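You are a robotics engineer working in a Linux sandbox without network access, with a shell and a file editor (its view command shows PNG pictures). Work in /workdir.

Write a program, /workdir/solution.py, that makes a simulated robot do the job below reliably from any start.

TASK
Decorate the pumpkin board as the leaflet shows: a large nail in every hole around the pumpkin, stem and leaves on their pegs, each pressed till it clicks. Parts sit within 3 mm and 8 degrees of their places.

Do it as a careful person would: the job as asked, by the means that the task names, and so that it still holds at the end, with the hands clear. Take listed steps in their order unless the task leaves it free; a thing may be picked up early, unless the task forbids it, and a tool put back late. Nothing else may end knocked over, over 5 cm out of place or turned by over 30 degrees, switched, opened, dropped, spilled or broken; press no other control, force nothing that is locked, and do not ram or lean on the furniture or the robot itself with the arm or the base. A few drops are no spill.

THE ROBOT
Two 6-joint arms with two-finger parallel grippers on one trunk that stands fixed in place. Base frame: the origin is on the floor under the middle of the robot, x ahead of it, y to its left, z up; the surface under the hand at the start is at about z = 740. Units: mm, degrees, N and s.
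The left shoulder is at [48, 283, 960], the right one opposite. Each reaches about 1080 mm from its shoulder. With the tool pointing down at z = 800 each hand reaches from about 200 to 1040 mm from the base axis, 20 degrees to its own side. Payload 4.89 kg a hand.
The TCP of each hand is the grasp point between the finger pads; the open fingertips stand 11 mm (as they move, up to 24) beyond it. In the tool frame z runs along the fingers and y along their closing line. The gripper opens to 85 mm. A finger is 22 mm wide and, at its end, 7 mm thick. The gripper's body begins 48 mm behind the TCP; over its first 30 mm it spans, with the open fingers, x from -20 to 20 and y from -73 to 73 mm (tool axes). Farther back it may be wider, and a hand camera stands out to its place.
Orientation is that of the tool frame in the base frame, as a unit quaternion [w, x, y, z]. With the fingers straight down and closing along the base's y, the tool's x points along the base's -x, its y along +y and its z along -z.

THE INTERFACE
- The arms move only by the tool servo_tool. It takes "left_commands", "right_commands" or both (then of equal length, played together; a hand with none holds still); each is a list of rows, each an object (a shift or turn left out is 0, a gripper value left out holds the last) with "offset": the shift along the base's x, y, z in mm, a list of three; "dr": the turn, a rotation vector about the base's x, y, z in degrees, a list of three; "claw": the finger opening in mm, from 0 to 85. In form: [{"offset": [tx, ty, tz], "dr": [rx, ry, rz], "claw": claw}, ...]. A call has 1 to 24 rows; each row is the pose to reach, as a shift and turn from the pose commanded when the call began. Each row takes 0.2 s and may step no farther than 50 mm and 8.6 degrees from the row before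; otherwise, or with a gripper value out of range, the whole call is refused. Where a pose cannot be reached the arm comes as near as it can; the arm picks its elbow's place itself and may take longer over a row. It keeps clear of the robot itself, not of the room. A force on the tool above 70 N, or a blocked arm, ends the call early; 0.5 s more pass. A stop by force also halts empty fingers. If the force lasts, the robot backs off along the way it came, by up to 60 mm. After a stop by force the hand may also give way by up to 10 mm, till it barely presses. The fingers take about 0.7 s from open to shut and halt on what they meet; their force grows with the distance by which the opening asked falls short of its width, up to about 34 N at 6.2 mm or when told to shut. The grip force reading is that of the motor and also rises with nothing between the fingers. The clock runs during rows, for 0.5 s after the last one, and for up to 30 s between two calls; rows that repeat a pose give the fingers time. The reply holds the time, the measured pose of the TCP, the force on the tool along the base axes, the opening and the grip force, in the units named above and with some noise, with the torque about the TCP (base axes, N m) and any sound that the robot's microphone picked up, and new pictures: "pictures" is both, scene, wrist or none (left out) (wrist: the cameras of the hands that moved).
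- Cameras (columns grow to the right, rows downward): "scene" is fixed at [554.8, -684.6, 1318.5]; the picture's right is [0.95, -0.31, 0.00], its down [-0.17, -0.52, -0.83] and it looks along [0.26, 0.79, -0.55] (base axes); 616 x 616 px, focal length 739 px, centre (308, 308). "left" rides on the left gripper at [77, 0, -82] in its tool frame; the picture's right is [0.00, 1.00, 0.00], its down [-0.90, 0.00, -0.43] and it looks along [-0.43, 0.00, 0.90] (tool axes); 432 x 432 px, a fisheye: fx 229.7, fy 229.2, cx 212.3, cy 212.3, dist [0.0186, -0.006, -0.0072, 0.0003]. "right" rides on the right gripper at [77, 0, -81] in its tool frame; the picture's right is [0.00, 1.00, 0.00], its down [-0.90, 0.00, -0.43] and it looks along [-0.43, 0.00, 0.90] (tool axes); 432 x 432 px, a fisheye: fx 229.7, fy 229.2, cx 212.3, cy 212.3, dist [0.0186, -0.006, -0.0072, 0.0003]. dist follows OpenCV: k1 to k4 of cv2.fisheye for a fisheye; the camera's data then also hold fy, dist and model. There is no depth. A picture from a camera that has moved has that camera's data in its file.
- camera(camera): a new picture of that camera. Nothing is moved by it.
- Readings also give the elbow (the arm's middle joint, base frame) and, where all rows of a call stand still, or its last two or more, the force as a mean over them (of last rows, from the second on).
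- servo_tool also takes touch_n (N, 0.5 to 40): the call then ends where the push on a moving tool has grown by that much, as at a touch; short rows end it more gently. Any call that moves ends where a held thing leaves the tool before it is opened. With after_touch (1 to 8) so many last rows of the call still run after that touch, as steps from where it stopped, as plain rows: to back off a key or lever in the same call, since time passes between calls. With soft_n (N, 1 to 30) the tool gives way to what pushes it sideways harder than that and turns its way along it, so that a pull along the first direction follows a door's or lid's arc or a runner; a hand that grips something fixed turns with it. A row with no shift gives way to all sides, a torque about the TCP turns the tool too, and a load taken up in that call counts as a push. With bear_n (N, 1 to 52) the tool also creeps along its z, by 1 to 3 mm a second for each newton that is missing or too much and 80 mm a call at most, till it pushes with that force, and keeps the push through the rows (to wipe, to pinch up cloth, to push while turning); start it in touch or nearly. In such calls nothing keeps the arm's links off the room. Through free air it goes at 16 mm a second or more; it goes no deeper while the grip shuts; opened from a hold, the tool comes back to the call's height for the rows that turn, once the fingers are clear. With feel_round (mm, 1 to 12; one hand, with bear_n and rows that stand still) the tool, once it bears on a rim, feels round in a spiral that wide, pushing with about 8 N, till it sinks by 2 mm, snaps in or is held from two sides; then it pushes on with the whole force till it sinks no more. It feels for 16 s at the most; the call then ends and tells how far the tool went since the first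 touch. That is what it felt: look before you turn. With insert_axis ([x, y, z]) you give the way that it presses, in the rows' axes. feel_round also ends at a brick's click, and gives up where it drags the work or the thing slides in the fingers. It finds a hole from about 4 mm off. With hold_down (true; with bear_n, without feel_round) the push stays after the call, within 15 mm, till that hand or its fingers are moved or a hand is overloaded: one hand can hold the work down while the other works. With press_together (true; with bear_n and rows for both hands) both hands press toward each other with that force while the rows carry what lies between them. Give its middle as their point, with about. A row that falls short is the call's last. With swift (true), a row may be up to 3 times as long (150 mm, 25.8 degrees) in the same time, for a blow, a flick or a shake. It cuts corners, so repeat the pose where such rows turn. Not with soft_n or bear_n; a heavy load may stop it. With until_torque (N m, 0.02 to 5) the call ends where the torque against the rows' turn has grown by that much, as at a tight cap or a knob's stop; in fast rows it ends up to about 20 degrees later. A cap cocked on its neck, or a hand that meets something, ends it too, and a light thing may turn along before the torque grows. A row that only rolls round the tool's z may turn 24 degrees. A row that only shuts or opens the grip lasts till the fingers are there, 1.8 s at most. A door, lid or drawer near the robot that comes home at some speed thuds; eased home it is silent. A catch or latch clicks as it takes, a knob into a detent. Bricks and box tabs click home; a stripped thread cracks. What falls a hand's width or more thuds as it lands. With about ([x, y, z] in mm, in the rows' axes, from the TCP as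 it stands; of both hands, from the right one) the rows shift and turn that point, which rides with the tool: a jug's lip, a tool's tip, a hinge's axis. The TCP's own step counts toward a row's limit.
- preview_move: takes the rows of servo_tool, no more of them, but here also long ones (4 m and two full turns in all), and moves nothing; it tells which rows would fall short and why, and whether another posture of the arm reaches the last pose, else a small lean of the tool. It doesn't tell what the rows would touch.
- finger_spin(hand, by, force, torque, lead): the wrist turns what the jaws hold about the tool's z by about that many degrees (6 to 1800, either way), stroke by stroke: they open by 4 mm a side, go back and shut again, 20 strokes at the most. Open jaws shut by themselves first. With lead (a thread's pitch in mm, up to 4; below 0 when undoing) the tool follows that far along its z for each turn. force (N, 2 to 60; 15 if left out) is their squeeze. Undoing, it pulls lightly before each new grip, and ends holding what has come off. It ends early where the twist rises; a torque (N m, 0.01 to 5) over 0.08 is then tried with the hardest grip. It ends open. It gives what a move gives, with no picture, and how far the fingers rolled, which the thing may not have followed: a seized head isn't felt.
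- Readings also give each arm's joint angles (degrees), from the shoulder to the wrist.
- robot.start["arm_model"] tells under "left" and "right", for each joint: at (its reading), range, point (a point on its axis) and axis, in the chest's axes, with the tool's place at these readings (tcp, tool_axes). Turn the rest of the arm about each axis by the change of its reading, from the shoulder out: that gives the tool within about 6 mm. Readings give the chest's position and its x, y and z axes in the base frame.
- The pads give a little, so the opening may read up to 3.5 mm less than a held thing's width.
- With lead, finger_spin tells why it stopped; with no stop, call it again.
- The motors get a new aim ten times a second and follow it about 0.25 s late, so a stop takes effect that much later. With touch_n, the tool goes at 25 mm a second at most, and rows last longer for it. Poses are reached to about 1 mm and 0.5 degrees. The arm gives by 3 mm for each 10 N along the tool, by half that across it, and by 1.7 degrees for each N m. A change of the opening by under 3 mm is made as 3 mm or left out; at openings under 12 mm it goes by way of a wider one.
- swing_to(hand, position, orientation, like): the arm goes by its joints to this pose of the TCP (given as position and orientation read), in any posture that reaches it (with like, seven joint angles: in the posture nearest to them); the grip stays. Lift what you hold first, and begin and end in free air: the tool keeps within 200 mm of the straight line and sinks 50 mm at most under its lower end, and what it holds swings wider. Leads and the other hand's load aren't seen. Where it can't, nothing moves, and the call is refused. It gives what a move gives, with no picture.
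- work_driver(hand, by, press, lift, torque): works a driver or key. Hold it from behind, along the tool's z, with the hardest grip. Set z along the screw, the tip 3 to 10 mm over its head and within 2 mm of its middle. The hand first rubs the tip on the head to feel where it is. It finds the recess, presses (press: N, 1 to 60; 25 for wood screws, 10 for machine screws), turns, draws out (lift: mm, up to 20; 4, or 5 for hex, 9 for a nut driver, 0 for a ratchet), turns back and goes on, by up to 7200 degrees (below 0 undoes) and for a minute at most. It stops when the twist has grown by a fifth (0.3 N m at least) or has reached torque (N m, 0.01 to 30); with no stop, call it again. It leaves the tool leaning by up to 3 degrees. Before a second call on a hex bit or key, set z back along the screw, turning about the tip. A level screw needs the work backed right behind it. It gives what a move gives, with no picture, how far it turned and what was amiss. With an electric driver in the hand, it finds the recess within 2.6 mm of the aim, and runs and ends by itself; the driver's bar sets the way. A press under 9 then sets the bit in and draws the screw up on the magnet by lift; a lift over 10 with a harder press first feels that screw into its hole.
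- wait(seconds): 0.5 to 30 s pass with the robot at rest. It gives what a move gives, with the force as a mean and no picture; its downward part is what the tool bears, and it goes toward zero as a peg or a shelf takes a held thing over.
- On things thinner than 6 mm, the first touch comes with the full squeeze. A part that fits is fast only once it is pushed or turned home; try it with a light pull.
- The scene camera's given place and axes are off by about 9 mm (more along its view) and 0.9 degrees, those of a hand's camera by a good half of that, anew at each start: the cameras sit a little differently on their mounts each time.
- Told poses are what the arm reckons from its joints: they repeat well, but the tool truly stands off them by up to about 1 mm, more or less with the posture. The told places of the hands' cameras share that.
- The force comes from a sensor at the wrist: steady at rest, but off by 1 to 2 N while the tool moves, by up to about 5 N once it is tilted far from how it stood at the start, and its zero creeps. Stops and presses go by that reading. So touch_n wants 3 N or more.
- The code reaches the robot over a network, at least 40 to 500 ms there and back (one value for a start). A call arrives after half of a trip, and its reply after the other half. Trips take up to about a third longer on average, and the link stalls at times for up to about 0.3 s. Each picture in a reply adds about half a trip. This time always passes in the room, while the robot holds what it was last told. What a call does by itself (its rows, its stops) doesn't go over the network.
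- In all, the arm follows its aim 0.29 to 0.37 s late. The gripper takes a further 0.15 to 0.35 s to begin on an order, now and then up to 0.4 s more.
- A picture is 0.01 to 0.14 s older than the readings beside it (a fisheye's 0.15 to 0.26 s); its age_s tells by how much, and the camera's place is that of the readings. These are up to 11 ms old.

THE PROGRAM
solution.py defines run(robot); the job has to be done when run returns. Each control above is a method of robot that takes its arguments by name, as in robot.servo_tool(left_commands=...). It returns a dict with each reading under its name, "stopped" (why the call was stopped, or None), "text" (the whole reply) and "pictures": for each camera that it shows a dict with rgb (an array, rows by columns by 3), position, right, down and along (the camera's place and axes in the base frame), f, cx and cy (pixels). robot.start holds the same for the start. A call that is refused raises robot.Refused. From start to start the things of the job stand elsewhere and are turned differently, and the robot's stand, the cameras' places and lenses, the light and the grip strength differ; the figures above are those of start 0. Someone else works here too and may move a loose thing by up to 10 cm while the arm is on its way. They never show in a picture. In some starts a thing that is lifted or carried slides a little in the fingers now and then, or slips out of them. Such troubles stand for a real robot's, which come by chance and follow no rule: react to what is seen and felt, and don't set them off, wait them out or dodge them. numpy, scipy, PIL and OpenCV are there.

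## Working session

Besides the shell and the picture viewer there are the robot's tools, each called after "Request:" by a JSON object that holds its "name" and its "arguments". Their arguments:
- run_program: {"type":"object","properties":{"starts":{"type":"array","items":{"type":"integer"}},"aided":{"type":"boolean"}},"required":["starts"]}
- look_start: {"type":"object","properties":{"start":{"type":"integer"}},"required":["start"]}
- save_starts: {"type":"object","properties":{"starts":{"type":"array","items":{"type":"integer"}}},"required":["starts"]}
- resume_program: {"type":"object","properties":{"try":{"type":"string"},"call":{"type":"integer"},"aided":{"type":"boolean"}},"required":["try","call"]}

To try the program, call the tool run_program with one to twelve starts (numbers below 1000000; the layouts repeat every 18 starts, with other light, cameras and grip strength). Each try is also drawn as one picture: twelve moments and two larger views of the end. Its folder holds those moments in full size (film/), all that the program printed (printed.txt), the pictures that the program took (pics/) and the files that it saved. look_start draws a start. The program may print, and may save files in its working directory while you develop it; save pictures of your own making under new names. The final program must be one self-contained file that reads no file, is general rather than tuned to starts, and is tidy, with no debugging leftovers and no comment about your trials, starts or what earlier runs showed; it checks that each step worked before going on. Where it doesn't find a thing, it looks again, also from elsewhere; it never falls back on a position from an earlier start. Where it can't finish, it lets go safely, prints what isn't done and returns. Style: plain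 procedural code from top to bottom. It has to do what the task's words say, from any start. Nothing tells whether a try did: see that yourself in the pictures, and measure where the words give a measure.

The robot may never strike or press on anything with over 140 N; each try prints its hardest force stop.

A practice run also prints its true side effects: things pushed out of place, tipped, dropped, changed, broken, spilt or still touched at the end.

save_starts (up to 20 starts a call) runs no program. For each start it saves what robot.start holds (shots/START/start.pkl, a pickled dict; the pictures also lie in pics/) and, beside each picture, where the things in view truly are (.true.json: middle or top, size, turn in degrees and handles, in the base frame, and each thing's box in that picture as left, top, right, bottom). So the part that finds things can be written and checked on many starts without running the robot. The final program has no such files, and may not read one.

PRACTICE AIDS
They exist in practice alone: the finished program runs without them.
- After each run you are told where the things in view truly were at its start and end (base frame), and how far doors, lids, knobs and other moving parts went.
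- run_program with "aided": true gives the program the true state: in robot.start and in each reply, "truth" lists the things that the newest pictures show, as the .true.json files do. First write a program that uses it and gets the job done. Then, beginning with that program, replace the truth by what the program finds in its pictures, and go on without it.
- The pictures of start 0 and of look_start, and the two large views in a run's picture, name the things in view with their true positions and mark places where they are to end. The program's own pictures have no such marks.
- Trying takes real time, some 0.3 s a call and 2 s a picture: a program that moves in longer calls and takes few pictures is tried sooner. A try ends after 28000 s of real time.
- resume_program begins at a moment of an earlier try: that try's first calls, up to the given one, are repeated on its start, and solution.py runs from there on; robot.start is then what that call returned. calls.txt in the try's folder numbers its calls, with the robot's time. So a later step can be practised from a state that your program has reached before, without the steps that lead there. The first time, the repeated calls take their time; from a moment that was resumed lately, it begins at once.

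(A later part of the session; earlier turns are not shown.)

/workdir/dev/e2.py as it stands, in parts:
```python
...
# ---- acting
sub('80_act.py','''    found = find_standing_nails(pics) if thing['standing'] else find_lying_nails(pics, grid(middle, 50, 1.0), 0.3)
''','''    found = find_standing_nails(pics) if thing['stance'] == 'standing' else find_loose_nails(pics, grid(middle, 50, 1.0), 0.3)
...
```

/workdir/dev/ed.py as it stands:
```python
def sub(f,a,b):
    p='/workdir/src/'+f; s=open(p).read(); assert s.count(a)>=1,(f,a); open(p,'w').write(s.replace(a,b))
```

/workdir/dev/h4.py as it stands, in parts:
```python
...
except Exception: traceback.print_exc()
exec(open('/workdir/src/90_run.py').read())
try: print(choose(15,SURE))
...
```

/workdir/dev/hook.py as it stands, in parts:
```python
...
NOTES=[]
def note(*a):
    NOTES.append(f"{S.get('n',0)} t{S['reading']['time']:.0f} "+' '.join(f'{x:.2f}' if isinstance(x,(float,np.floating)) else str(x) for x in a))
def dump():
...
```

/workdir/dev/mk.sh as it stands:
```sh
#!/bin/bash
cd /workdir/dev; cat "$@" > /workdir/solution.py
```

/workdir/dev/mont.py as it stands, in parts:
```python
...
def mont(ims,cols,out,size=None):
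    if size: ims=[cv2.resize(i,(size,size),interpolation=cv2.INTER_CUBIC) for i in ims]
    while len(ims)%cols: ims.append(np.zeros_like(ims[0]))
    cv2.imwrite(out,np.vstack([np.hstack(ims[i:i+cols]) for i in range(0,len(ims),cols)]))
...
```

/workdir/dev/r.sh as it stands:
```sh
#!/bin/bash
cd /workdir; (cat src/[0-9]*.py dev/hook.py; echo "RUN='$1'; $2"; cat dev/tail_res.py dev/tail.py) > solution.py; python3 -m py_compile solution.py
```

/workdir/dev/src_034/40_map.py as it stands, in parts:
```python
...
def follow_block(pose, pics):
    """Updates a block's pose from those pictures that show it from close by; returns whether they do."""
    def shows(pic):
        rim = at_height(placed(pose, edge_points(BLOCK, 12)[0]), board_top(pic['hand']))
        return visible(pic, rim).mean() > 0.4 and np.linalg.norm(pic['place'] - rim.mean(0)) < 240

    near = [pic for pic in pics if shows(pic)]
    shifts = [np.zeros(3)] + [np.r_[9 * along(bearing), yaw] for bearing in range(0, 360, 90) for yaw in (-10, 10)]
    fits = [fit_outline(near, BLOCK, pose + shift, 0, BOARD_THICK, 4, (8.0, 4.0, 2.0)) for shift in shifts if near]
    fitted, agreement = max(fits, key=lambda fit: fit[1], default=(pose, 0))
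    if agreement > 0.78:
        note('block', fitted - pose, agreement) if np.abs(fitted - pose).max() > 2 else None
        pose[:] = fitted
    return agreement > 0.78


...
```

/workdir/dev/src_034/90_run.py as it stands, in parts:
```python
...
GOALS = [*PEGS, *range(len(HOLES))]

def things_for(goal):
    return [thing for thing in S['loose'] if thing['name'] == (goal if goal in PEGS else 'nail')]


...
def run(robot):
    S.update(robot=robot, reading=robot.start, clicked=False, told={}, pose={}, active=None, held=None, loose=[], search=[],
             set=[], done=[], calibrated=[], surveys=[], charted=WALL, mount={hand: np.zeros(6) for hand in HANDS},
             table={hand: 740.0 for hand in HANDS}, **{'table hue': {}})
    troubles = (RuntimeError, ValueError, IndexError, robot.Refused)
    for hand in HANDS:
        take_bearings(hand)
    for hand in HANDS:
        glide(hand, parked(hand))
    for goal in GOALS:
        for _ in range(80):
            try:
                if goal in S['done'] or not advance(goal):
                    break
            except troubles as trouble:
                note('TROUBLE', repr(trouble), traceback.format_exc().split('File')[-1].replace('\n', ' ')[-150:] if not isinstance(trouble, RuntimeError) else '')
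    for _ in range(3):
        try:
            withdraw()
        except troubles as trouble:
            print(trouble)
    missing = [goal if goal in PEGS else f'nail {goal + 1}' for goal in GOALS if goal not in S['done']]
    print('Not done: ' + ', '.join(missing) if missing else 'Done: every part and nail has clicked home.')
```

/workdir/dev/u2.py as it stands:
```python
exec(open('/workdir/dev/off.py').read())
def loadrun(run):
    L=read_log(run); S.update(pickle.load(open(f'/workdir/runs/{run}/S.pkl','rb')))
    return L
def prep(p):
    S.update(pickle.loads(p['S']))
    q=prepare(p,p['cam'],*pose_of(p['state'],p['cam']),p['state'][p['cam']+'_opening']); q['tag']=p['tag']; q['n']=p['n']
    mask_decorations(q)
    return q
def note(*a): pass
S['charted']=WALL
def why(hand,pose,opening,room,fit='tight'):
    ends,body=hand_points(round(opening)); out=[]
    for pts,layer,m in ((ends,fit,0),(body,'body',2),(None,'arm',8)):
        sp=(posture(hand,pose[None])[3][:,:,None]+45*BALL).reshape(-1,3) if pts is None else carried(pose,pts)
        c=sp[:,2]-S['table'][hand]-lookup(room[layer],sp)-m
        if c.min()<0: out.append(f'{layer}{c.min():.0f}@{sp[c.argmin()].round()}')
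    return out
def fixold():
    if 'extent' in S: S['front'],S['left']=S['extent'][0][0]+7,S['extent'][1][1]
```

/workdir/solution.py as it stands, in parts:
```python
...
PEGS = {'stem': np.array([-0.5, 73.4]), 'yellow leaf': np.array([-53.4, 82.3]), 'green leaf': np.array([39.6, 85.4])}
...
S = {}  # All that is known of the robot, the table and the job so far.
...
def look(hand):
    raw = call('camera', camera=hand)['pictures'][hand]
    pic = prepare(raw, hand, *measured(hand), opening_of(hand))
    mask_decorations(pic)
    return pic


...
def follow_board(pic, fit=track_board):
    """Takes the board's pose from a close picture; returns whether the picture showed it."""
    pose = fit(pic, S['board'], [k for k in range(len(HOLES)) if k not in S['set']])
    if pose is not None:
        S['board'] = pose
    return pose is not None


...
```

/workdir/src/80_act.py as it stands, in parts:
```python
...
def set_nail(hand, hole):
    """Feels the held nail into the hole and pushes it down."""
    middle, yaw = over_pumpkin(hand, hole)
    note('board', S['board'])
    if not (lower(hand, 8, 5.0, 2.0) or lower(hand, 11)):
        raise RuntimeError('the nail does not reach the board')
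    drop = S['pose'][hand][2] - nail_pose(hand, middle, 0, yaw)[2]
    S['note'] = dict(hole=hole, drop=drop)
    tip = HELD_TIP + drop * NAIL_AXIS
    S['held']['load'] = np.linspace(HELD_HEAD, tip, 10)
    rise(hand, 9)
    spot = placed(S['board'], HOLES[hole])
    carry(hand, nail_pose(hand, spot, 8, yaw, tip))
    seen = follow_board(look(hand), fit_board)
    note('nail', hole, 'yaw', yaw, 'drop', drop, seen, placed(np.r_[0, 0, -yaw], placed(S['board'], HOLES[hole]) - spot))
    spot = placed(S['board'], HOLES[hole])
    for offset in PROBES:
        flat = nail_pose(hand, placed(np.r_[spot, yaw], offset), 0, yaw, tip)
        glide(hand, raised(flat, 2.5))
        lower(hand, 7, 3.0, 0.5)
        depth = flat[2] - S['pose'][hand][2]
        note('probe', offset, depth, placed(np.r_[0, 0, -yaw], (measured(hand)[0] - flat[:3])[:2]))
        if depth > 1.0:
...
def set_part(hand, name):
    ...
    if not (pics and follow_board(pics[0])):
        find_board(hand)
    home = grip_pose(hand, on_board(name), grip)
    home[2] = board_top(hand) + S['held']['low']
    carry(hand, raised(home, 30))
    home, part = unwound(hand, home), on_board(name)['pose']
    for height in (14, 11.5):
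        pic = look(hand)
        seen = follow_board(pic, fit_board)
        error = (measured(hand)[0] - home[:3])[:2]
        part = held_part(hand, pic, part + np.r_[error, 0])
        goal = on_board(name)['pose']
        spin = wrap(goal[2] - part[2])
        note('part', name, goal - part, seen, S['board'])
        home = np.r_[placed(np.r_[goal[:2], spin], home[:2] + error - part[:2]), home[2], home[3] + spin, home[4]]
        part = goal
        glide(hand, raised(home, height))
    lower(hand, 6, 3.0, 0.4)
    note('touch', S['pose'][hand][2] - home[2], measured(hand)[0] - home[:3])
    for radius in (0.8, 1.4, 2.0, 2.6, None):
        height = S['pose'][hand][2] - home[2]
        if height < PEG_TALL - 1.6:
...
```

```bash
cd /workdir && cat dev/ed.py && python3 - <<'E'
import sys; sys.path.insert(0,'dev')
from ed import sub
sub('40_map.py', """        note('block', fitted - pose, agreement) if np.abs(fitted - pose).max() > 2 else None
""", """        note('block', fitted - pose, agreement, skip=np.abs(fitted - pose).max() < 2)
""")
sub('80_act.py', "    seen = follow_board(look(hand), fit_board)\n    note('nail', hole, 'yaw', yaw, 'drop', drop, seen, ", "    follow_board(look(hand), fit_board)\n    note('nail', hole, 'yaw', yaw, 'drop', drop, ")
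sub('80_act.py', "        seen = follow_board(pic, fit_board)\n", "        follow_board(pic, fit_board)\n")
sub('80_act.py', "goal - part, seen, S['board'])", "goal - part, S['board'])")
sub('80_act.py', "    S['note'] = dict(hole=hole, drop=drop)\n", "")
sub('90_run.py', "            except troubles as trouble:\n                note('TROUBLE'", "            except troubles as trouble:\n                print(f'{title(goal)}: {trouble}')\n                note('TROUBLE'")
sub('90_run.py', "    missing = [goal if goal in PEGS else f'nail {goal + 1}' for goal in GOALS if goal not in S['done']]", "    missing = [title(goal) for goal in GOALS if goal not in S['done']]")
sub('90_run.py', "def things_for(goal):", "def title(goal):\n    return goal if goal in PEGS else f'nail {goal + 1}'\n\n\ndef things_for(goal):")
s=open('dev/hook.py').read().replace("def note(*a):\n","def note(*a,skip=False):\n    if skip: return\n"); open('dev/hook.py','w').write(s)
E
cat > dev/strip.py <<'E'
"""Builds the final solution.py from src: drops the note() calls, and lists unused names."""
import ast, glob, sys, re, builtins
skip = sys.argv[1:]
text = ''.join(open(f).read() for f in sorted(glob.glob('/workdir/src/[0-9]*.py')) if not any(k in f for k in skip))
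tree = ast.parse(text)
drop = set()
for node in ast.walk(tree):
    if isinstance(node, ast.Expr) and isinstance(node.value, ast.Call) and getattr(node.value.func, 'id', '') == 'note':
        drop |= set(range(node.lineno, node.end_lineno + 1))
text = ''.join(l for k, l in enumerate(text.splitlines(True), 1) if k not in drop)
text = re.sub(r'\n+(# -{20,})', r'\n\n\n\1', text)
text = re.sub(r'\n{4,}', '\n\n\n', text)
tree = ast.parse(text)
loads = {n.id for n in ast.walk(tree) if isinstance(n, ast.Name) and isinstance(n.ctx, ast.Load)}
top = set()
for node in tree.body:
    if isinstance(node, ast.FunctionDef): top.add(node.name)
    elif isinstance(node, (ast.Import, ast.ImportFrom)): top |= {(a.asname or a.name) for a in node.names}
    else: top |= {n.id for n in ast.walk(node) if isinstance(n, ast.Name) and isinstance(n.ctx, ast.Store)}
print('unused top-level:', sorted(top - loads - {'run'}))
for node in tree.body:
    if isinstance(node, ast.FunctionDef):
        names = [n for n in ast.walk(node) if isinstance(n, ast.Name)]
        stored = {n.id for n in names if isinstance(n.ctx, ast.Store)}
        args = {a.arg for n in ast.walk(node) if isinstance(n, ast.arguments) for a in n.args + ([n.kwarg] if n.kwarg else []) + ([n.vararg] if n.vararg else [])}
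        inner = {n.name for n in ast.walk(node) if isinstance(n, (ast.FunctionDef, ast.ExceptHandler)) and n is not node}
        used = {n.id for n in names if isinstance(n.ctx, ast.Load)}
        if (stored | args) - used - {'_'}: print('unused in', node.name, (stored | args) - used - {'_'})
        unknown = used - stored - args - inner - top - set(dir(builtins))
        if unknown: print('UNKNOWN in', node.name, unknown)
print(len(text.splitlines()), 'lines; longest', max(map(len, text.splitlines())))
open('/workdir/solution.py', 'w').write(text)
E
python3 dev/strip.py 55_; grep -n "note\|traceback\|truth" solution.py; bash dev/sum.sh 2>&1 | head -3; cat dev/sum.sh; ls runs | tail -12; ls runs/034_start84
```

```text
def sub(f,a,b):
    p='/workdir/src/'+f; s=open(p).read(); assert s.count(a)>=1,(f,a); open(p,'w').write(s.replace(a,b))
unused top-level: []
2015 lines; longest 137
grep: /workdir/runs/_start*/notes.txt: No such file or directory
grep: /workdir/runs/_start*/notes.txt: No such file or directory
grep: /workdir/runs/_start*/notes.txt: No such file or directory
#!/bin/bash
# summary of a batch's notes
for d in /workdir/runs/$1_start*; do f=$d/notes.txt
 echo "== ${d##*/} relay $(grep -c 'GOAL.*False' $f) fetches $(grep -c GOAL $f) probes $(grep -c probe $f) press $(grep -c 'press touch' $f) doubt $(grep -c doubt $f) wiggled $(grep -c wiggled $f)"
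 grep -E "TROUBLE|TEXT|no plan|cannot|no way|search|FORCED" $f | cut -c1-150 | awk '{k=$3" "$4" "$5; c[k]++; if(c[k]<=3) print}' | head -${2:-14}
done
028_start66
029_start66
030_start66
031_start66
032_start66
033_start66
034_start37
034_start39
034_start52
034_start69
034_start77
034_start84
S.pkl
calls.txt
film
film.png
log.seq
notes.txt
pics
printed.txt
solution.py
```

Request:
{"name": "run_program", "arguments": {"starts": [108,109,110,111,112,113], "aided": false}}

```text
start 108: the program ran to its end; ended at 2081 s after 912 calls; force stops 0; side effects: none; picture: runs/035_start108/film.png
truly, at the start (base frame, mm): drilled pumpkin board middle [807.0, 22.0, 753.0], turned -91.0 degrees; large nail middle [819.0, 365.0, 743.0], turned 64.0 degrees; large nail middle [651.0, 198.0, 743.0], turned 64.0 degrees; large nail middle [925.0, 185.0, 743.0], turned -16.0 degrees; large nail middle [937.0, 288.0, 743.0], turned 3.0 degrees; large nail middle [727.0, 307.0, 743.0], turned -172.0 degrees; large nail middle [632.0, 242.0, 743.0], turned 82.0 degrees; large nail middle [619.0, 60.0, 743.0], turned 7.0 degrees; large nail middle [961.0, 108.0, 743.0], turned -99.0 degrees; large nail middle [903.0, -192.0, 743.0], turned 121.0 degrees; large nail middle [896.0, -147.0, 743.0], turned -105.0 degrees; large nail middle [697.0, -249.0, 743.0], turned 64.0 degrees; large nail middle [888.0, -239.0, 743.0], turned 19.0 degrees; large nail middle [570.0, -75.0, 743.0], turned 135.0 degrees; large nail middle [656.0, 38.0, 743.0], turned -25.0 degrees; large nail middle [578.0, 11.0, 743.0], turned -18.0 degrees
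truly, at the end (base frame, mm): drilled pumpkin board middle [806.0, 22.0, 753.0], turned -91.0 degrees; large nail middle [861.0, 48.0, 766.0], turned 164.0 degrees; large nail middle [717.0, -24.0, 766.0], turned -155.0 degrees; large nail middle [762.0, -71.0, 766.0], turned 164.0 degrees; large nail middle [827.0, 103.0, 766.0], turned 176.0 degrees; large nail middle [852.0, 81.0, 766.0], turned -135.0 degrees; large nail middle [763.0, 118.0, 766.0], turned 126.0 degrees; large nail middle [795.0, -75.0, 766.0], turned 166.0 degrees; large nail middle [850.0, -38.0, 766.0], turned -164.0 degrees; large nail middle [714.0, 73.0, 766.0], turned 115.0 degrees; large nail middle [826.0, -63.0, 766.0], turned -174.0 degrees; large nail middle [796.0, 119.0, 766.0], turned 75.0 degrees; large nail middle [733.0, 102.0, 766.0], turned 125.0 degrees; large nail middle [712.0, 42.0, 766.0], turned -165.0 degrees; large nail middle [859.0, -6.0, 766.0], turned -144.0 degrees; large nail middle [732.0, -54.0, 766.0], turned 165.0 degrees
nail 7: the right hand was stopped on its way
nail 14: the left hand was stopped on its way
Done: every part and nail has clicked home.

start 109: the program ran to its end; ended at 1920 s after 858 calls; force stops 0; side effects: none; picture: runs/035_start109/film.png
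truly, at the start (base frame, mm): drilled pumpkin board middle [634.0, 15.0, 753.0], turned 174.0 degrees; large nail middle [941.0, 336.0, 743.0], turned -32.0 degrees; large nail middle [806.0, 77.0, 743.0], turned 103.0 degrees; large nail middle [911.0, 197.0, 743.0], turned 114.0 degrees; large nail middle [823.0, 136.0, 743.0], turned 66.0 degrees; large nail middle [721.0, 371.0, 743.0], turned -151.0 degrees; large nail middle [836.0, 19.0, 743.0], turned 58.0 degrees; large nail middle [1001.0, 284.0, 743.0], turned -86.0 degrees; large nail middle [622.0, 292.0, 743.0], turned 78.0 degrees; large nail middle [819.0, -83.0, 743.0], turned -3.0 degrees; large nail middle [885.0, -117.0, 743.0], turned 127.0 degrees; large nail middle [897.0, -184.0, 743.0], turned -54.0 degrees; large nail middle [877.0, -257.0, 743.0], turned 119.0 degrees; large nail middle [666.0, -254.0, 743.0], turned 163.0 degrees; large nail middle [852.0, -34.0, 743.0], turned -92.0 degrees; large nail middle [650.0, -182.0, 743.0], turned 133.0 degrees
truly, at the end (base frame, mm): drilled pumpkin board middle [634.0, 15.0, 753.0], turned 174.0 degrees; large nail middle [688.0, -36.0, 766.0], turned 164.0 degrees; large nail middle [600.0, -34.0, 766.0], turned 132.0 degrees; large nail middle [721.0, 81.0, 766.0], turned -136.0 degrees; large nail middle [566.0, 97.0, 766.0], turned -115.0 degrees; large nail middle [731.0, 16.0, 766.0], turned 154.0 degrees; large nail middle [547.0, 4.0, 766.0], turned -134.0 degrees; large nail middle [654.0, -42.0, 766.0], turned -154.0 degrees; large nail middle [629.0, 111.0, 766.0], turned 95.0 degrees; large nail middle [538.0, 36.0, 766.0], turned 176.0 degrees; large nail middle [663.0, 107.0, 766.0], turned -115.0 degrees; large nail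 middle [734.0, 49.0, 766.0], turned -164.0 degrees; large nail middle [713.0, -13.0, 766.0], turned -176.0 degrees; large nail middle [597.0, 109.0, 766.0], turned -76.0 degrees; large nail middle [546.0, 69.0, 766.0], turned -164.0 degrees; large nail middle [570.0, -22.0, 766.0], turned -134.0 degrees
Done: every part and nail has clicked home.

start 110: the program ran to its end; ended at 2077 s after 827 calls; force stops 0; side effects: none; picture: runs/035_start110/film.png
truly, at the start (base frame, mm): drilled pumpkin board middle [831.0, 19.0, 753.0], turned 7.0 degrees; large nail middle [585.0, 93.0, 743.0], turned 76.0 degrees; large nail middle [552.0, 233.0, 743.0], turned -163.0 degrees; large nail middle [558.0, 292.0, 743.0], turned -113.0 degrees; large nail middle [872.0, 217.0, 743.0], turned -10.0 degrees; large nail middle [662.0, 63.0, 743.0], turned 64.0 degrees; large nail middle [656.0, 287.0, 743.0], turned -144.0 degrees; large nail middle [719.0, 284.0, 743.0], turned 24.0 degrees; large nail middle [776.0, 337.0, 743.0], turned 39.0 degrees; large nail middle [906.0, -175.0, 743.0], turned 94.0 degrees; large nail middle [638.0, -83.0, 743.0], turned -161.0 degrees; large nail middle [593.0, -34.0, 743.0], turned -107.0 degrees; large nail middle [854.0, -273.0, 743.0], turned -117.0 degrees; large nail middle [589.0, -155.0, 743.0], turned -170.0 degrees; large nail middle [791.0, -263.0, 743.0], turned -121.0 degrees; large nail middle [553.0, -131.0, 743.0], turned 154.0 degrees
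truly, at the end (base frame, mm): drilled pumpkin board middle [831.0, 19.0, 753.0], turned 7.0 degrees; large nail middle [916.0, -45.0, 766.0], turned -174.0 degrees; large nail middle [798.0, 70.0, 766.0], turned -96.0 degrees; large nail middle [852.0, 75.0, 766.0], turned -174.0 degrees; large nail middle [741.0, -37.0, 766.0], turned -177.0 degrees; large nail middle [857.0, -73.0, 766.0], turned 173.0 degrees; large nail middle [912.0, 50.0, 766.0], turned -135.0 degrees; large nail middle [928.0, -14.0, 766.0], turned -144.0 degrees; large nail middle [824.0, -77.0, 766.0], turned 115.0 degrees; large nail middle [792.0, -79.0, 766.0], turned -174.0 degrees; large nail middle [888.0, -64.0, 766.0], turned -154.0 degrees; large nail middle [761.0, -64.0, 766.0], turned -150.0 degrees; large nail middle [747.0, 29.0, 766.0], turned -175.0 degrees; curly stem middle [812.0, 104.0, 764.0], turned 7.0 degrees; thick green leaf middle [875.0, 112.0, 764.0], turned 6.0 degrees; thick yellow leaf middle [754.0, 94.0, 764.0], turned 8.0 degrees
nail 9: the right hand was stopped on its way
Done: every part and nail has clicked home.

start 111: the program ran to its end; ended at 1901 s after 873 calls; force stops 0; side effects: none; picture: runs/035_start111/film.png
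truly, at the start (base frame, mm): drilled pumpkin board middle [685.0, 28.0, 753.0], turned -179.0 degrees; large nail middle [747.0, 189.0, 743.0], turned 108.0 degrees; large nail middle [893.0, 57.0, 743.0], turned -9.0 degrees; large nail middle [695.0, 308.0, 743.0], turned 101.0 degrees; large nail middle [778.0, 337.0, 743.0], turned 149.0 degrees; large nail middle [862.0, -20.0, 743.0], turned -162.0 degrees; large nail middle [953.0, 330.0, 743.0], turned -37.0 degrees; large nail middle [697.0, 190.0, 743.0], turned 107.0 degrees; large nail middle [938.0, 228.0, 743.0], turned 5.0 degrees; large nail middle [873.0, -226.0, 743.0], turned -12.0 degrees; large nail middle [945.0, -142.0, 743.0], turned 69.0 degrees; large nail middle [913.0, -85.0, 743.0], turned -52.0 degrees; large nail middle [572.0, -143.0, 743.0], turned -5.0 degrees; large nail middle [892.0, -152.0, 743.0], turned 50.0 degrees; large nail middle [914.0, 1.0, 743.0], turned -92.0 degrees; large nail middle [710.0, -126.0, 743.0], turned -47.0 degrees
truly, at the end (base frame, mm): drilled pumpkin board middle [685.0, 28.0, 753.0], turned -179.0 degrees; large nail middle [601.0, 6.0, 766.0], turned 135.0 degrees; large nail middle [608.0, 101.0, 766.0], turned 135.0 degrees; large nail middle [764.0, 104.0, 766.0], turned -125.0 degrees; large nail middle [768.0, 10.0, 766.0], turned 145.0 degrees; large nail middle [588.0, 37.0, 766.0], turned 145.0 degrees; large nail middle [713.0, -26.0, 766.0], turned -165.0 degrees; large nail middle [627.0, -17.0, 766.0], turned 133.0 degrees; large nail middle [746.0, -16.0, 766.0], turned 135.0 degrees; large nail middle [782.0, 41.0, 766.0], turned -156.0 degrees; large nail middle [780.0, 74.0, 766.0], turned -166.0 degrees; large nail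 middle [703.0, 123.0, 766.0], turned -105.0 degrees; large nail middle [592.0, 71.0, 766.0], turned 176.0 degrees; large nail middle [735.0, 122.0, 766.0], turned -65.0 degrees; large nail middle [637.0, 116.0, 766.0], turned 114.0 degrees; large nail middle [659.0, -25.0, 766.0], turned 135.0 degrees
Done: every part and nail has clicked home.

start 112: the program ran to its end; ended at 1622 s after 773 calls; force stops 0; side effects: none; picture: runs/035_start112/film.png
truly, at the start (base frame, mm): drilled pumpkin board middle [827.0, 17.0, 753.0], turned -93.0 degrees; large nail middle [513.0, 182.0, 743.0], turned -173.0 degrees; large nail middle [571.0, 65.0, 743.0], turned 162.0 degrees; large nail middle [654.0, 267.0, 743.0], turned 119.0 degrees; large nail middle [705.0, 305.0, 743.0], turned 122.0 degrees; large nail middle [889.0, 317.0, 743.0], turned 92.0 degrees; large nail middle [646.0, 123.0, 743.0], turned 107.0 degrees; large nail middle [782.0, 182.0, 743.0], turned -54.0 degrees; large nail middle [656.0, 73.0, 743.0], turned 79.0 degrees; large nail middle [556.0, 122.0, 743.0], turned -82.0 degrees; large nail middle [907.0, -276.0, 743.0], turned -56.0 degrees; large nail middle [604.0, -97.0, 743.0], turned 137.0 degrees; large nail middle [637.0, -228.0, 743.0], turned 62.0 degrees; large nail middle [660.0, -143.0, 743.0], turned -11.0 degrees; large nail middle [624.0, 14.0, 743.0], turned -120.0 degrees; large nail middle [725.0, -243.0, 743.0], turned 48.0 degrees
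truly, at the end (base frame, mm): drilled pumpkin board middle [828.0, 17.0, 753.0], turned -93.0 degrees; large nail middle [883.0, 41.0, 766.0], turned 164.0 degrees; large nail middle [737.0, -26.0, 766.0], turned 144.0 degrees; large nail middle [788.0, 114.0, 766.0], turned -87.0 degrees; large nail middle [875.0, 74.0, 766.0], turned -135.0 degrees; large nail middle [821.0, 114.0, 766.0], turned 75.0 degrees; large nail middle [813.0, -80.0, 766.0], turned 144.0 degrees; large nail middle [880.0, -13.0, 766.0], turned 144.0 degrees; large nail middle [869.0, -45.0, 766.0], turned -177.0 degrees; large nail middle [734.0, 40.0, 766.0], turned 166.0 degrees; large nail middle [750.0, -56.0, 766.0], turned -149.0 degrees; large nail middle [851.0, 98.0, 766.0], turned -85.0 degrees; large nail middle [844.0, -69.0, 766.0], turned -144.0 degrees; large nail middle [732.0, 6.0, 766.0], turned -178.0 degrees; large nail middle [738.0, 72.0, 766.0], turned 175.0 degrees; curly stem middle [915.0, 21.0, 764.0], turned -95.0 degrees
Done: every part and nail has clicked home.

start 113: the program ran to its end; ended at 2166 s after 1046 calls; force stops 0; side effects: none; picture: runs/035_start113/film.png
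truly, at the start (base frame, mm): drilled pumpkin board middle [772.0, 2.0, 753.0], turned 89.0 degrees; large nail middle [933.0, 269.0, 743.0], turned 66.0 degrees; large nail middle [708.0, 169.0, 743.0], turned 108.0 degrees; large nail middle [944.0, 137.0, 743.0], turned 60.0 degrees; large nail middle [656.0, 339.0, 743.0], turned -153.0 degrees; large nail middle [916.0, 202.0, 743.0], turned 9.0 degrees; large nail middle [549.0, 186.0, 743.0], turned 153.0 degrees; large nail middle [635.0, 181.0, 743.0], turned 143.0 degrees; large nail middle [840.0, 319.0, 743.0], turned -97.0 degrees; large nail middle [624.0, -284.0, 743.0], turned -156.0 degrees; large nail middle [939.0, -70.0, 743.0], turned 61.0 degrees; large nail middle [952.0, -176.0, 743.0], turned -15.0 degrees; large nail middle [560.0, -92.0, 743.0], turned -100.0 degrees; large nail middle [954.0, -301.0, 743.0], turned 51.0 degrees; large nail middle [775.0, -243.0, 743.0], turned -154.0 degrees; large nail middle [596.0, -177.0, 743.0], turned -148.0 degrees
truly, at the end (base frame, mm): drilled pumpkin board middle [772.0, 2.0, 753.0], turned 89.0 degrees; large nail middle [845.0, -78.0, 766.0], turned 166.0 degrees; large nail middle [729.0, 62.0, 766.0], turned 173.0 degrees; large nail middle [752.0, 87.0, 766.0], turned 144.0 degrees; large nail middle [726.0, -57.0, 766.0], turned 166.0 degrees; large nail middle [867.0, 15.0, 766.0], turned -147.0 degrees; large nail middle [864.0, -50.0, 766.0], turned -145.0 degrees; large nail middle [784.0, 99.0, 766.0], turned 79.0 degrees; large nail middle [781.0, -95.0, 766.0], turned -75.0 degrees; large nail middle [719.0, 30.0, 766.0], turned -105.0 degrees; large nail middle [866.0, -18.0, 766.0], turned -177.0 degrees; large nail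 middle [847.0, 77.0, 766.0], turned -68.0 degrees; large nail middle [861.0, 47.0, 766.0], turned -150.0 degrees; large nail middle [717.0, -24.0, 766.0], turned 167.0 degrees; large nail middle [817.0, 94.0, 766.0], turned 97.0 degrees; curly stem middle [685.0, -5.0, 764.0], turned 89.0 degrees
nail 1: the left hand was stopped on its way
nail 9: the left hand was stopped on its way
nail 12: the left hand was stopped on its way
nail 12: the left hand was stopped on its way
Done: every part and nail has clicked home.
```

```bash
cd /workdir && cp solution.py dev/final_035.py && cp -r src dev/src_035 && ls runs/035_start108/film && cat dev/mont.py | head -20
```

```text
00_0s.png
01_53s.png
02_107s.png
03_176s.png
04_304s.png
05_477s.png
06_739s.png
07_916s.png
08_1131s.png
09_1394s.png
10_1719s.png
11_2081s.png
import sys,cv2,numpy as np,pickle
def mont(ims,cols,out,size=None):
    if size: ims=[cv2.resize(i,(size,size),interpolation=cv2.INTER_CUBIC) for i in ims]
    while len(ims)%cols: ims.append(np.zeros_like(ims[0]))
    cv2.imwrite(out,np.vstack([np.hstack(ims[i:i+cols]) for i in range(0,len(ims),cols)]))
if __name__=='__main__':
    L=pickle.load(open(f'/workdir/runs/{sys.argv[1]}/log.pkl','rb'))
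    cols=int(sys.argv[2]); size=int(sys.argv[3])
    if len(sys.argv)>4: L=[L[int(i)] for i in sys.argv[4].split(',')]
    ims=[]
    for p in L:
        im=p['rgb'][:,:,::-1]
        if len(sys.argv)>5 and p['cam']!='scene':
            x0,y0,w=map(int,sys.argv[5].split(',')); im=im[y0:y0+w,x0:x0+w]
        im=cv2.resize(im,(size,size),interpolation=cv2.INTER_CUBIC)
        cv2.putText(im,p['tag'],(5,20),0,0.6,(0,0,255),2); ims.append(im)
    mont(ims,cols,'/workdir/v/a.png')
```

View /workdir/runs/035_start108/film.png

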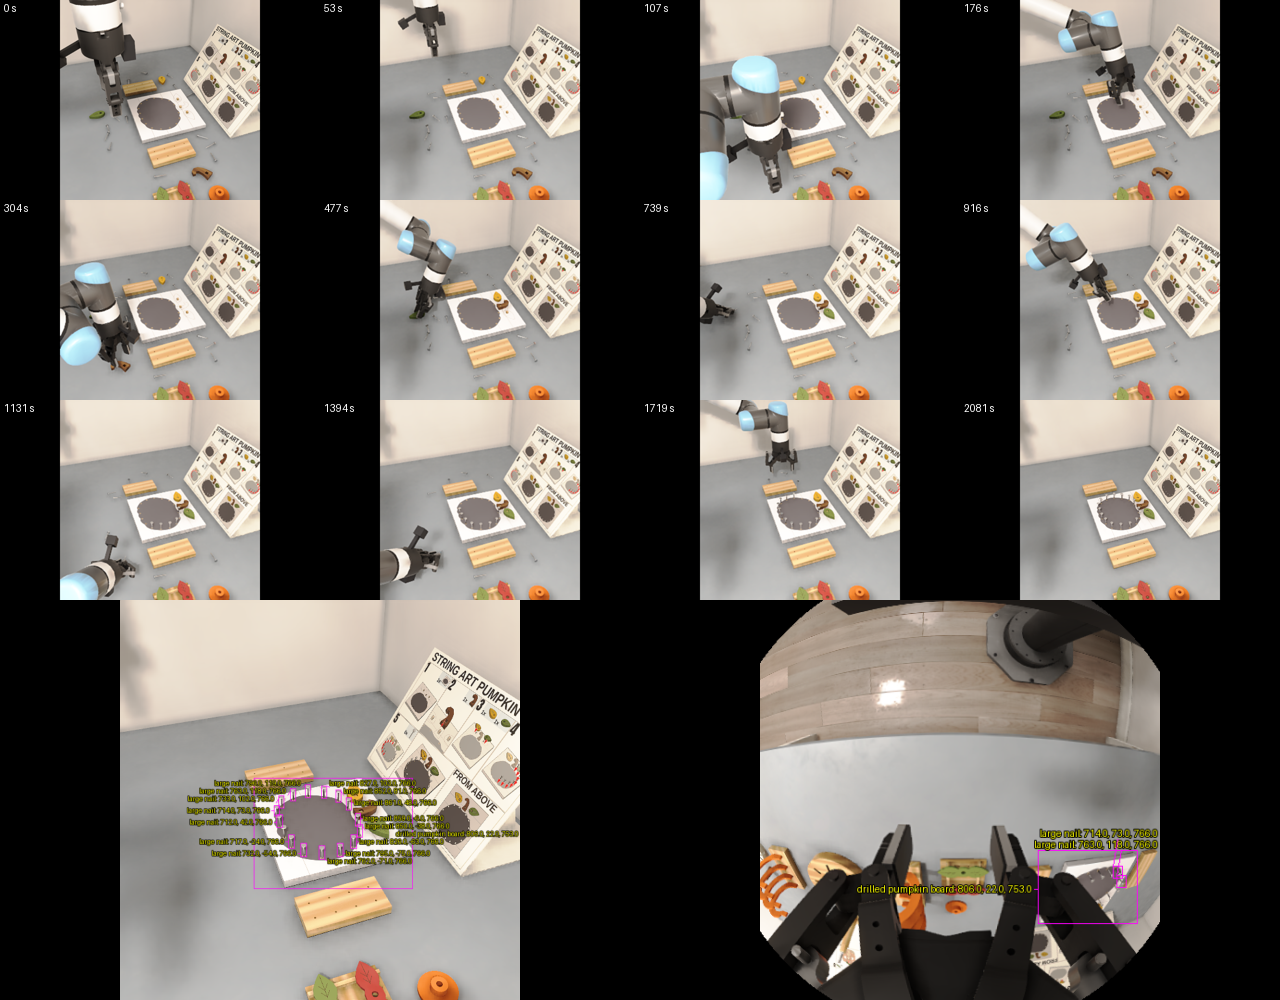

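```bash
cd /workdir && cat > dev/ends.py <<'E'
import sys,glob,cv2,numpy as np
sys.path.insert(0,'/workdir/dev')
from mont import mont
ims=[];ims2=[]
for d in sorted(glob.glob(f'/workdir/runs/{sys.argv[1]}_start*')):
    fs=sorted(glob.glob(d+'/film/*.png')); a=cv2.imread(fs[0]); b=cv2.imread(fs[-1])
    diff=(np.abs(a.astype(int)-b).sum(2)>60)
    hsv=cv2.cvtColor(b,cv2.COLOR_BGR2HSV)
    crop=b[170:510,190:560]
    crop=cv2.resize(crop,(640,588),interpolation=cv2.INTER_CUBIC); cv2.putText(crop,d.split('/')[-1],(5,25),0,0.8,(0,0,255),2); ims.append(crop)
    m=cv2.addWeighted(a,0.5,b,0.5,0); cv2.putText(m,d.split('/')[-1],(5,25),0,0.8,(0,0,255),2); ims2.append(m)
mont(ims,3,'/workdir/v/a.png'); mont(ims2,3,'/workdir/v/b.png')
E
python3 dev/ends.py 035; for d in runs/035*; do echo $d; cat $d/printed.txt; done; grep -c . runs/035_start113/calls.txt; head -5 runs/035_start113/calls.txt; grep -i "left the tool\|thud" runs/035_start*/calls.txt | head -20; ls -la --time-style=full-iso runs | tail -7
```

```text
runs/035_start108
nail 7: the right hand was stopped on its way
nail 14: the left hand was stopped on its way
Done: every part and nail has clicked home.
runs/035_start109
Done: every part and nail has clicked home.
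runs/035_start110
nail 9: the right hand was stopped on its way
Done: every part and nail has clicked home.
runs/035_start111
Done: every part and nail has clicked home.
runs/035_start112
Done: every part and nail has clicked home.
runs/035_start113
nail 1: the left hand was stopped on its way
nail 9: the left hand was stopped on its way
nail 12: the left hand was stopped on its way
nail 12: the left hand was stopped on its way
Done: every part and nail has clicked home.
1046
1 2.2 s servo_tool
2 4.0 s servo_tool
3 7.0 s servo_tool
4 7.1 s camera
5 9.4 s servo_tool
drwxr-xr-x  4 agent agent 4096 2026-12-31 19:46:37.053878753 +0000 034_start84
drwxr-xr-x  4 agent agent 4096 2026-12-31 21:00:30.394040788 +0000 035_start108
drwxr-xr-x  4 agent agent 4096 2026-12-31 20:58:02.698035389 +0000 035_start109
drwxr-xr-x  4 agent agent 4096 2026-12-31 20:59:46.526039184 +0000 035_start110
drwxr-xr-x  4 agent agent 4096 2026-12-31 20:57:05.810033310 +0000 035_start111
drwxr-xr-x  4 agent agent 4096 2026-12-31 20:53:23.010025167 +0000 035_start112
drwxr-xr-x  4 agent agent 4096 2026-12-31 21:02:59.146046224 +0000 035_start113
```

View /workdir/v/a.png

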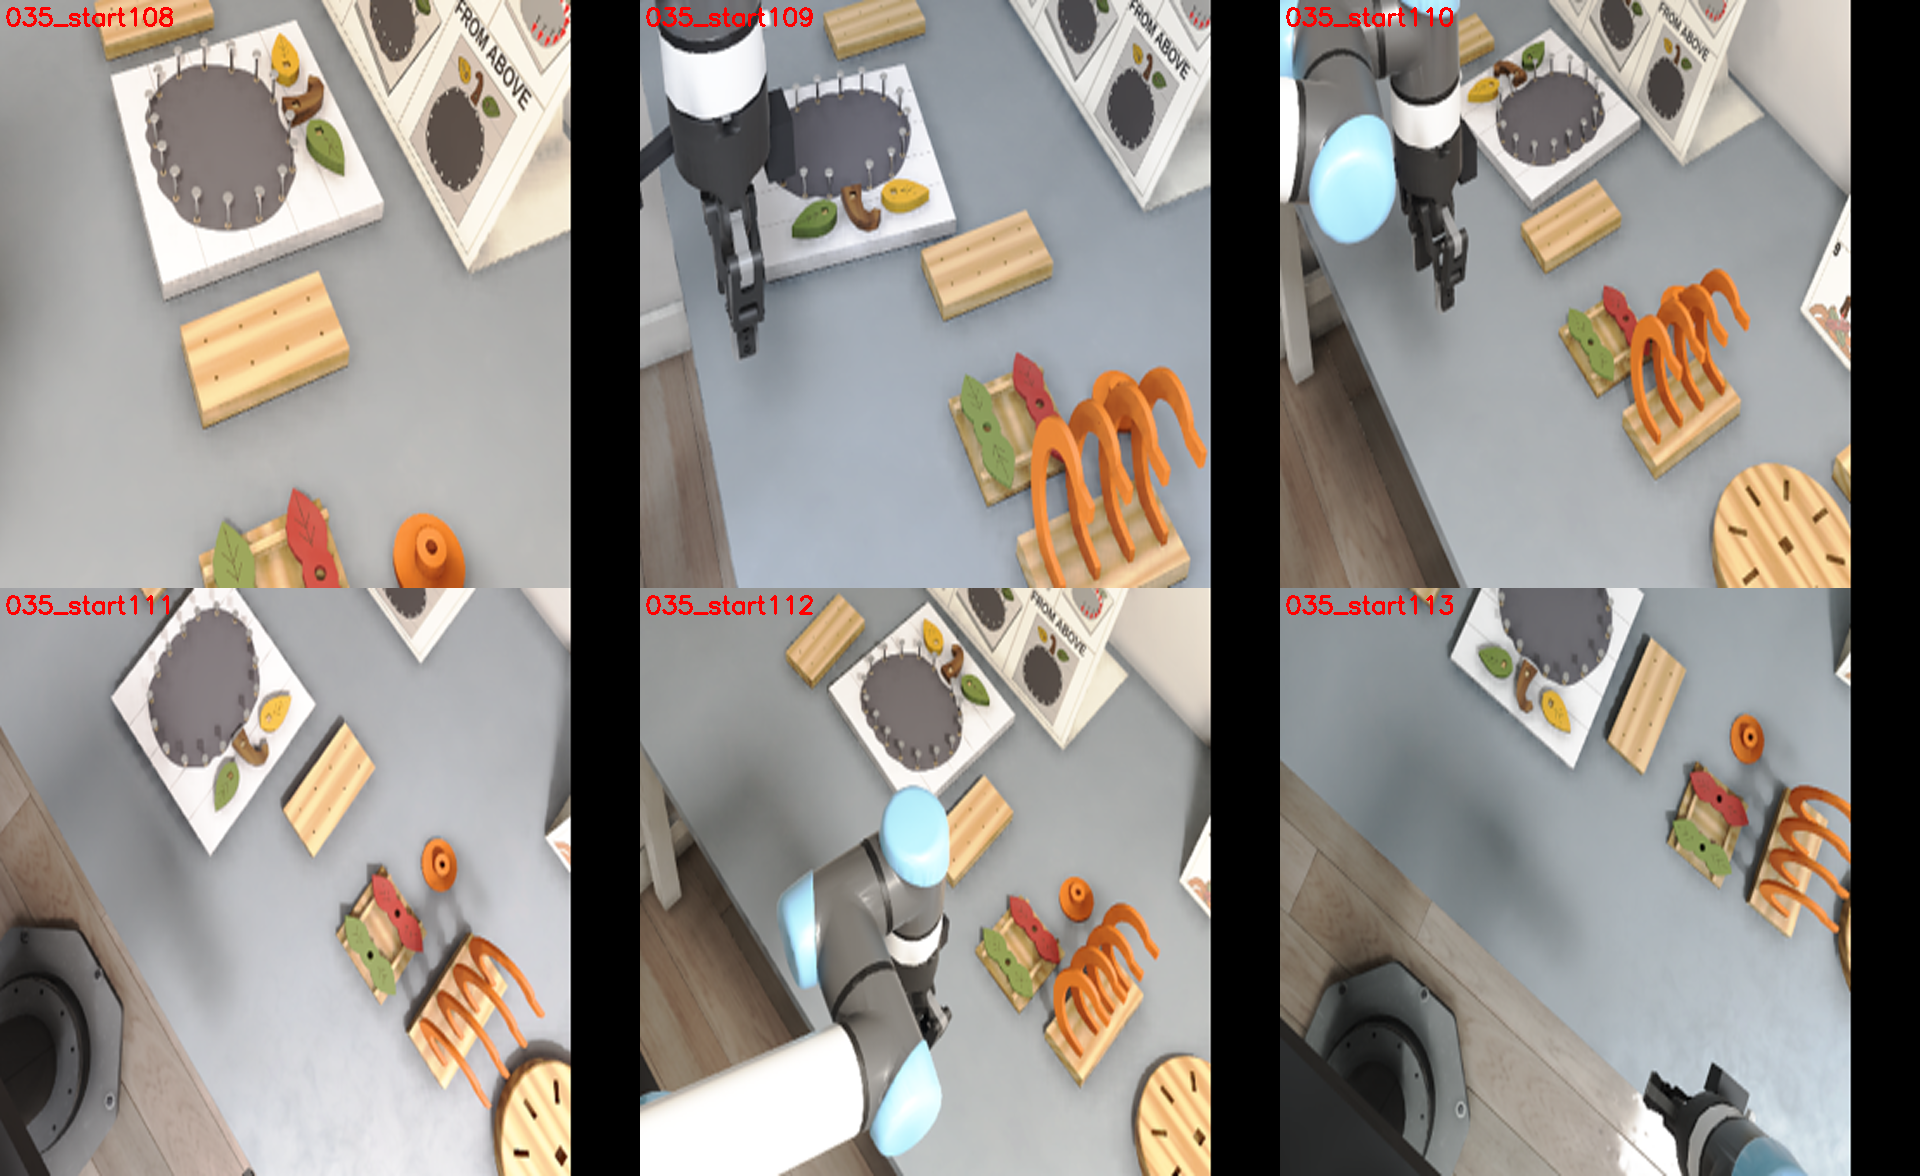

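```bash
cd /workdir && cat dev/tail_hard.py; cat dev/h8.py; cat dev/mkstate.py; ls runs | head -80 | tr '\n' ' '; df -h /workdir | tail -1
```

```text
def run(robot):
    S.update(pickle.load(open(f'/workdir/dev/state_{RUN}.pkl','rb')))
    S.update(robot=robot, reading=robot.start)
    for hand in HANDS: take_bearings(hand)
    global set_nail, survey
    RNG=np.random.default_rng(SEED); drops=[]
    goal=len(S['set'])-3
    def survey(): raise KeyError
    def set_nail(hand,hole):
        if len(drops)>=COUNT: raise KeyError
        for _ in range(30):
            kind=RNG.choice(['edge','edge','part','ring'])
            if kind=='edge': at,h=placed(np.r_[0,0,90*RNG.integers(4)],(RNG.uniform(-120,120),125+RNG.uniform(-9,9))),34
            elif kind=='part':
                name=RNG.choice(list(PEGS)); at,h=PEGS[name]+part_outline(name).mean(0)+RNG.uniform(-18,18,2),36
            else: at,h=HOLES[RNG.integers(goal)]+RNG.uniform(-14,14,2),40
            spot=placed(S['board'],at)
            poses=np.array([nail_pose(hand,spot,h,yaw) for yaw in range(-180,180,20)]); c=strain(hand,poses)+RNG.uniform(0,1,len(poses))
            if c.min()<3 and travel(hand,poses[c.argmin()],None,obstacles(hand)): break
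        drops.append(spot); set_fingers(hand,20); note('FORCED DROP',kind,spot,at); lose(hand); rise(hand,25)
        raise RuntimeError('forced')
    for _ in range(140):
        try:
            if not advance(goal): break
        except RuntimeError as trouble: note('TROUBLE',repr(trouble))
        except KeyError: break
    withdraw()
exec(open('/workdir/dev/u2.py').read()); exec(open('/workdir/dev/prop.py').read())
L=loadrun('024_start35'); ims=[]
for n,spot in ((1150,(684,98,759)),(1230,(915,-3,767)),(1397,(917,109,767)),(1542,(674,97,752)),(1650,(687,-79,760))):
    pics=[prep(p) for p in [p for p in L if p['n']>n][:5]]; t=time.time()
    r=find_propped_nails(pics,[np.array(spot[:2])+np.array([12.,-9])])
    print(n,f'{time.time()-t:.1f}s',[((np.r_[a['pose'][:2],a['foot']+743.5]-spot).round(1).tolist(),round(a['pose'][2]),round(a['rise']),round(float(a['score']),2)) for a in r[:3]])
    for p in pics:
        u,v=project(p,np.array(spot,float)); im=cv2.resize(cv2.getRectSubPix(p['rgb'],(111,111),(float(u),float(v))),(333,333),interpolation=cv2.INTER_CUBIC)
        for a,col in zip(r[:2],((255,0,0),(0,0,255))):
            ax=axis_points(np.r_[a['pose'][:2],a['foot']+743.5,a['pose'][2],a['rise']][None],np.linspace(-19,20,8))[0]
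            for k,w in enumerate((project(p,ax)-(u,v))*3+166): cv2.circle(im,(int(w[0]),int(w[1])),4 if k==0 else 2,col,-1)
        ims.append(im)
mont(ims,5,size=250)
exec(open('/workdir/dev/off.py').read())
run,n=sys.argv[1],int(sys.argv[2])
st=pickle.load(open(f'/workdir/runs/{run}/S.pkl','rb')); L=read_log(run)
p=min((p for p in L if p['n']>n),key=lambda p:p['n']); st.update(pickle.loads(p['S']))
st.update(search=[],surveys=[0],held=None)
for t in st['loose']: t['failed']=[]
pickle.dump(st,open(f'/workdir/dev/state_{run}.pkl','wb')); print(p['n'],st['blocks'],len(st['loose']))
002_start7 003_start7 004_start7 005_start7 006_start7 007_start7 008_start7 009_start7 010_start0 010_start1 010_start2 010_start3 010_start4 010_start5 010_start6 010_start7 010_start8 011_start10 011_start11 011_start12 011_start13 011_start14 011_start15 011_start16 011_start17 011_start9 012_start2 012_start8 013_start7 014_start0 014_start1 014_start3 014_start4 014_start5 014_start6 015_start0 015_start11 015_start12 015_start15 015_start16 015_start3 015_start5 015_start6 016_start19 016_start20 016_start22 016_start23 016_start30 016_start33 017_start25 017_start26 017_start27 017_start28 017_start41 017_start48 018_start33 018_start48 019_start30 019_start33 019_start48 020_start48 021_start21 021_start24 021_start31 021_start32 021_start35 021_start36 022_start48 023_start48 024_start35 025_start29 025_start34 025_start45 025_start51 025_start59 025_start66 026_start66 027_start66 028_start66 029_start66 /dev/vda        252G   15G   67G  19% /
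```

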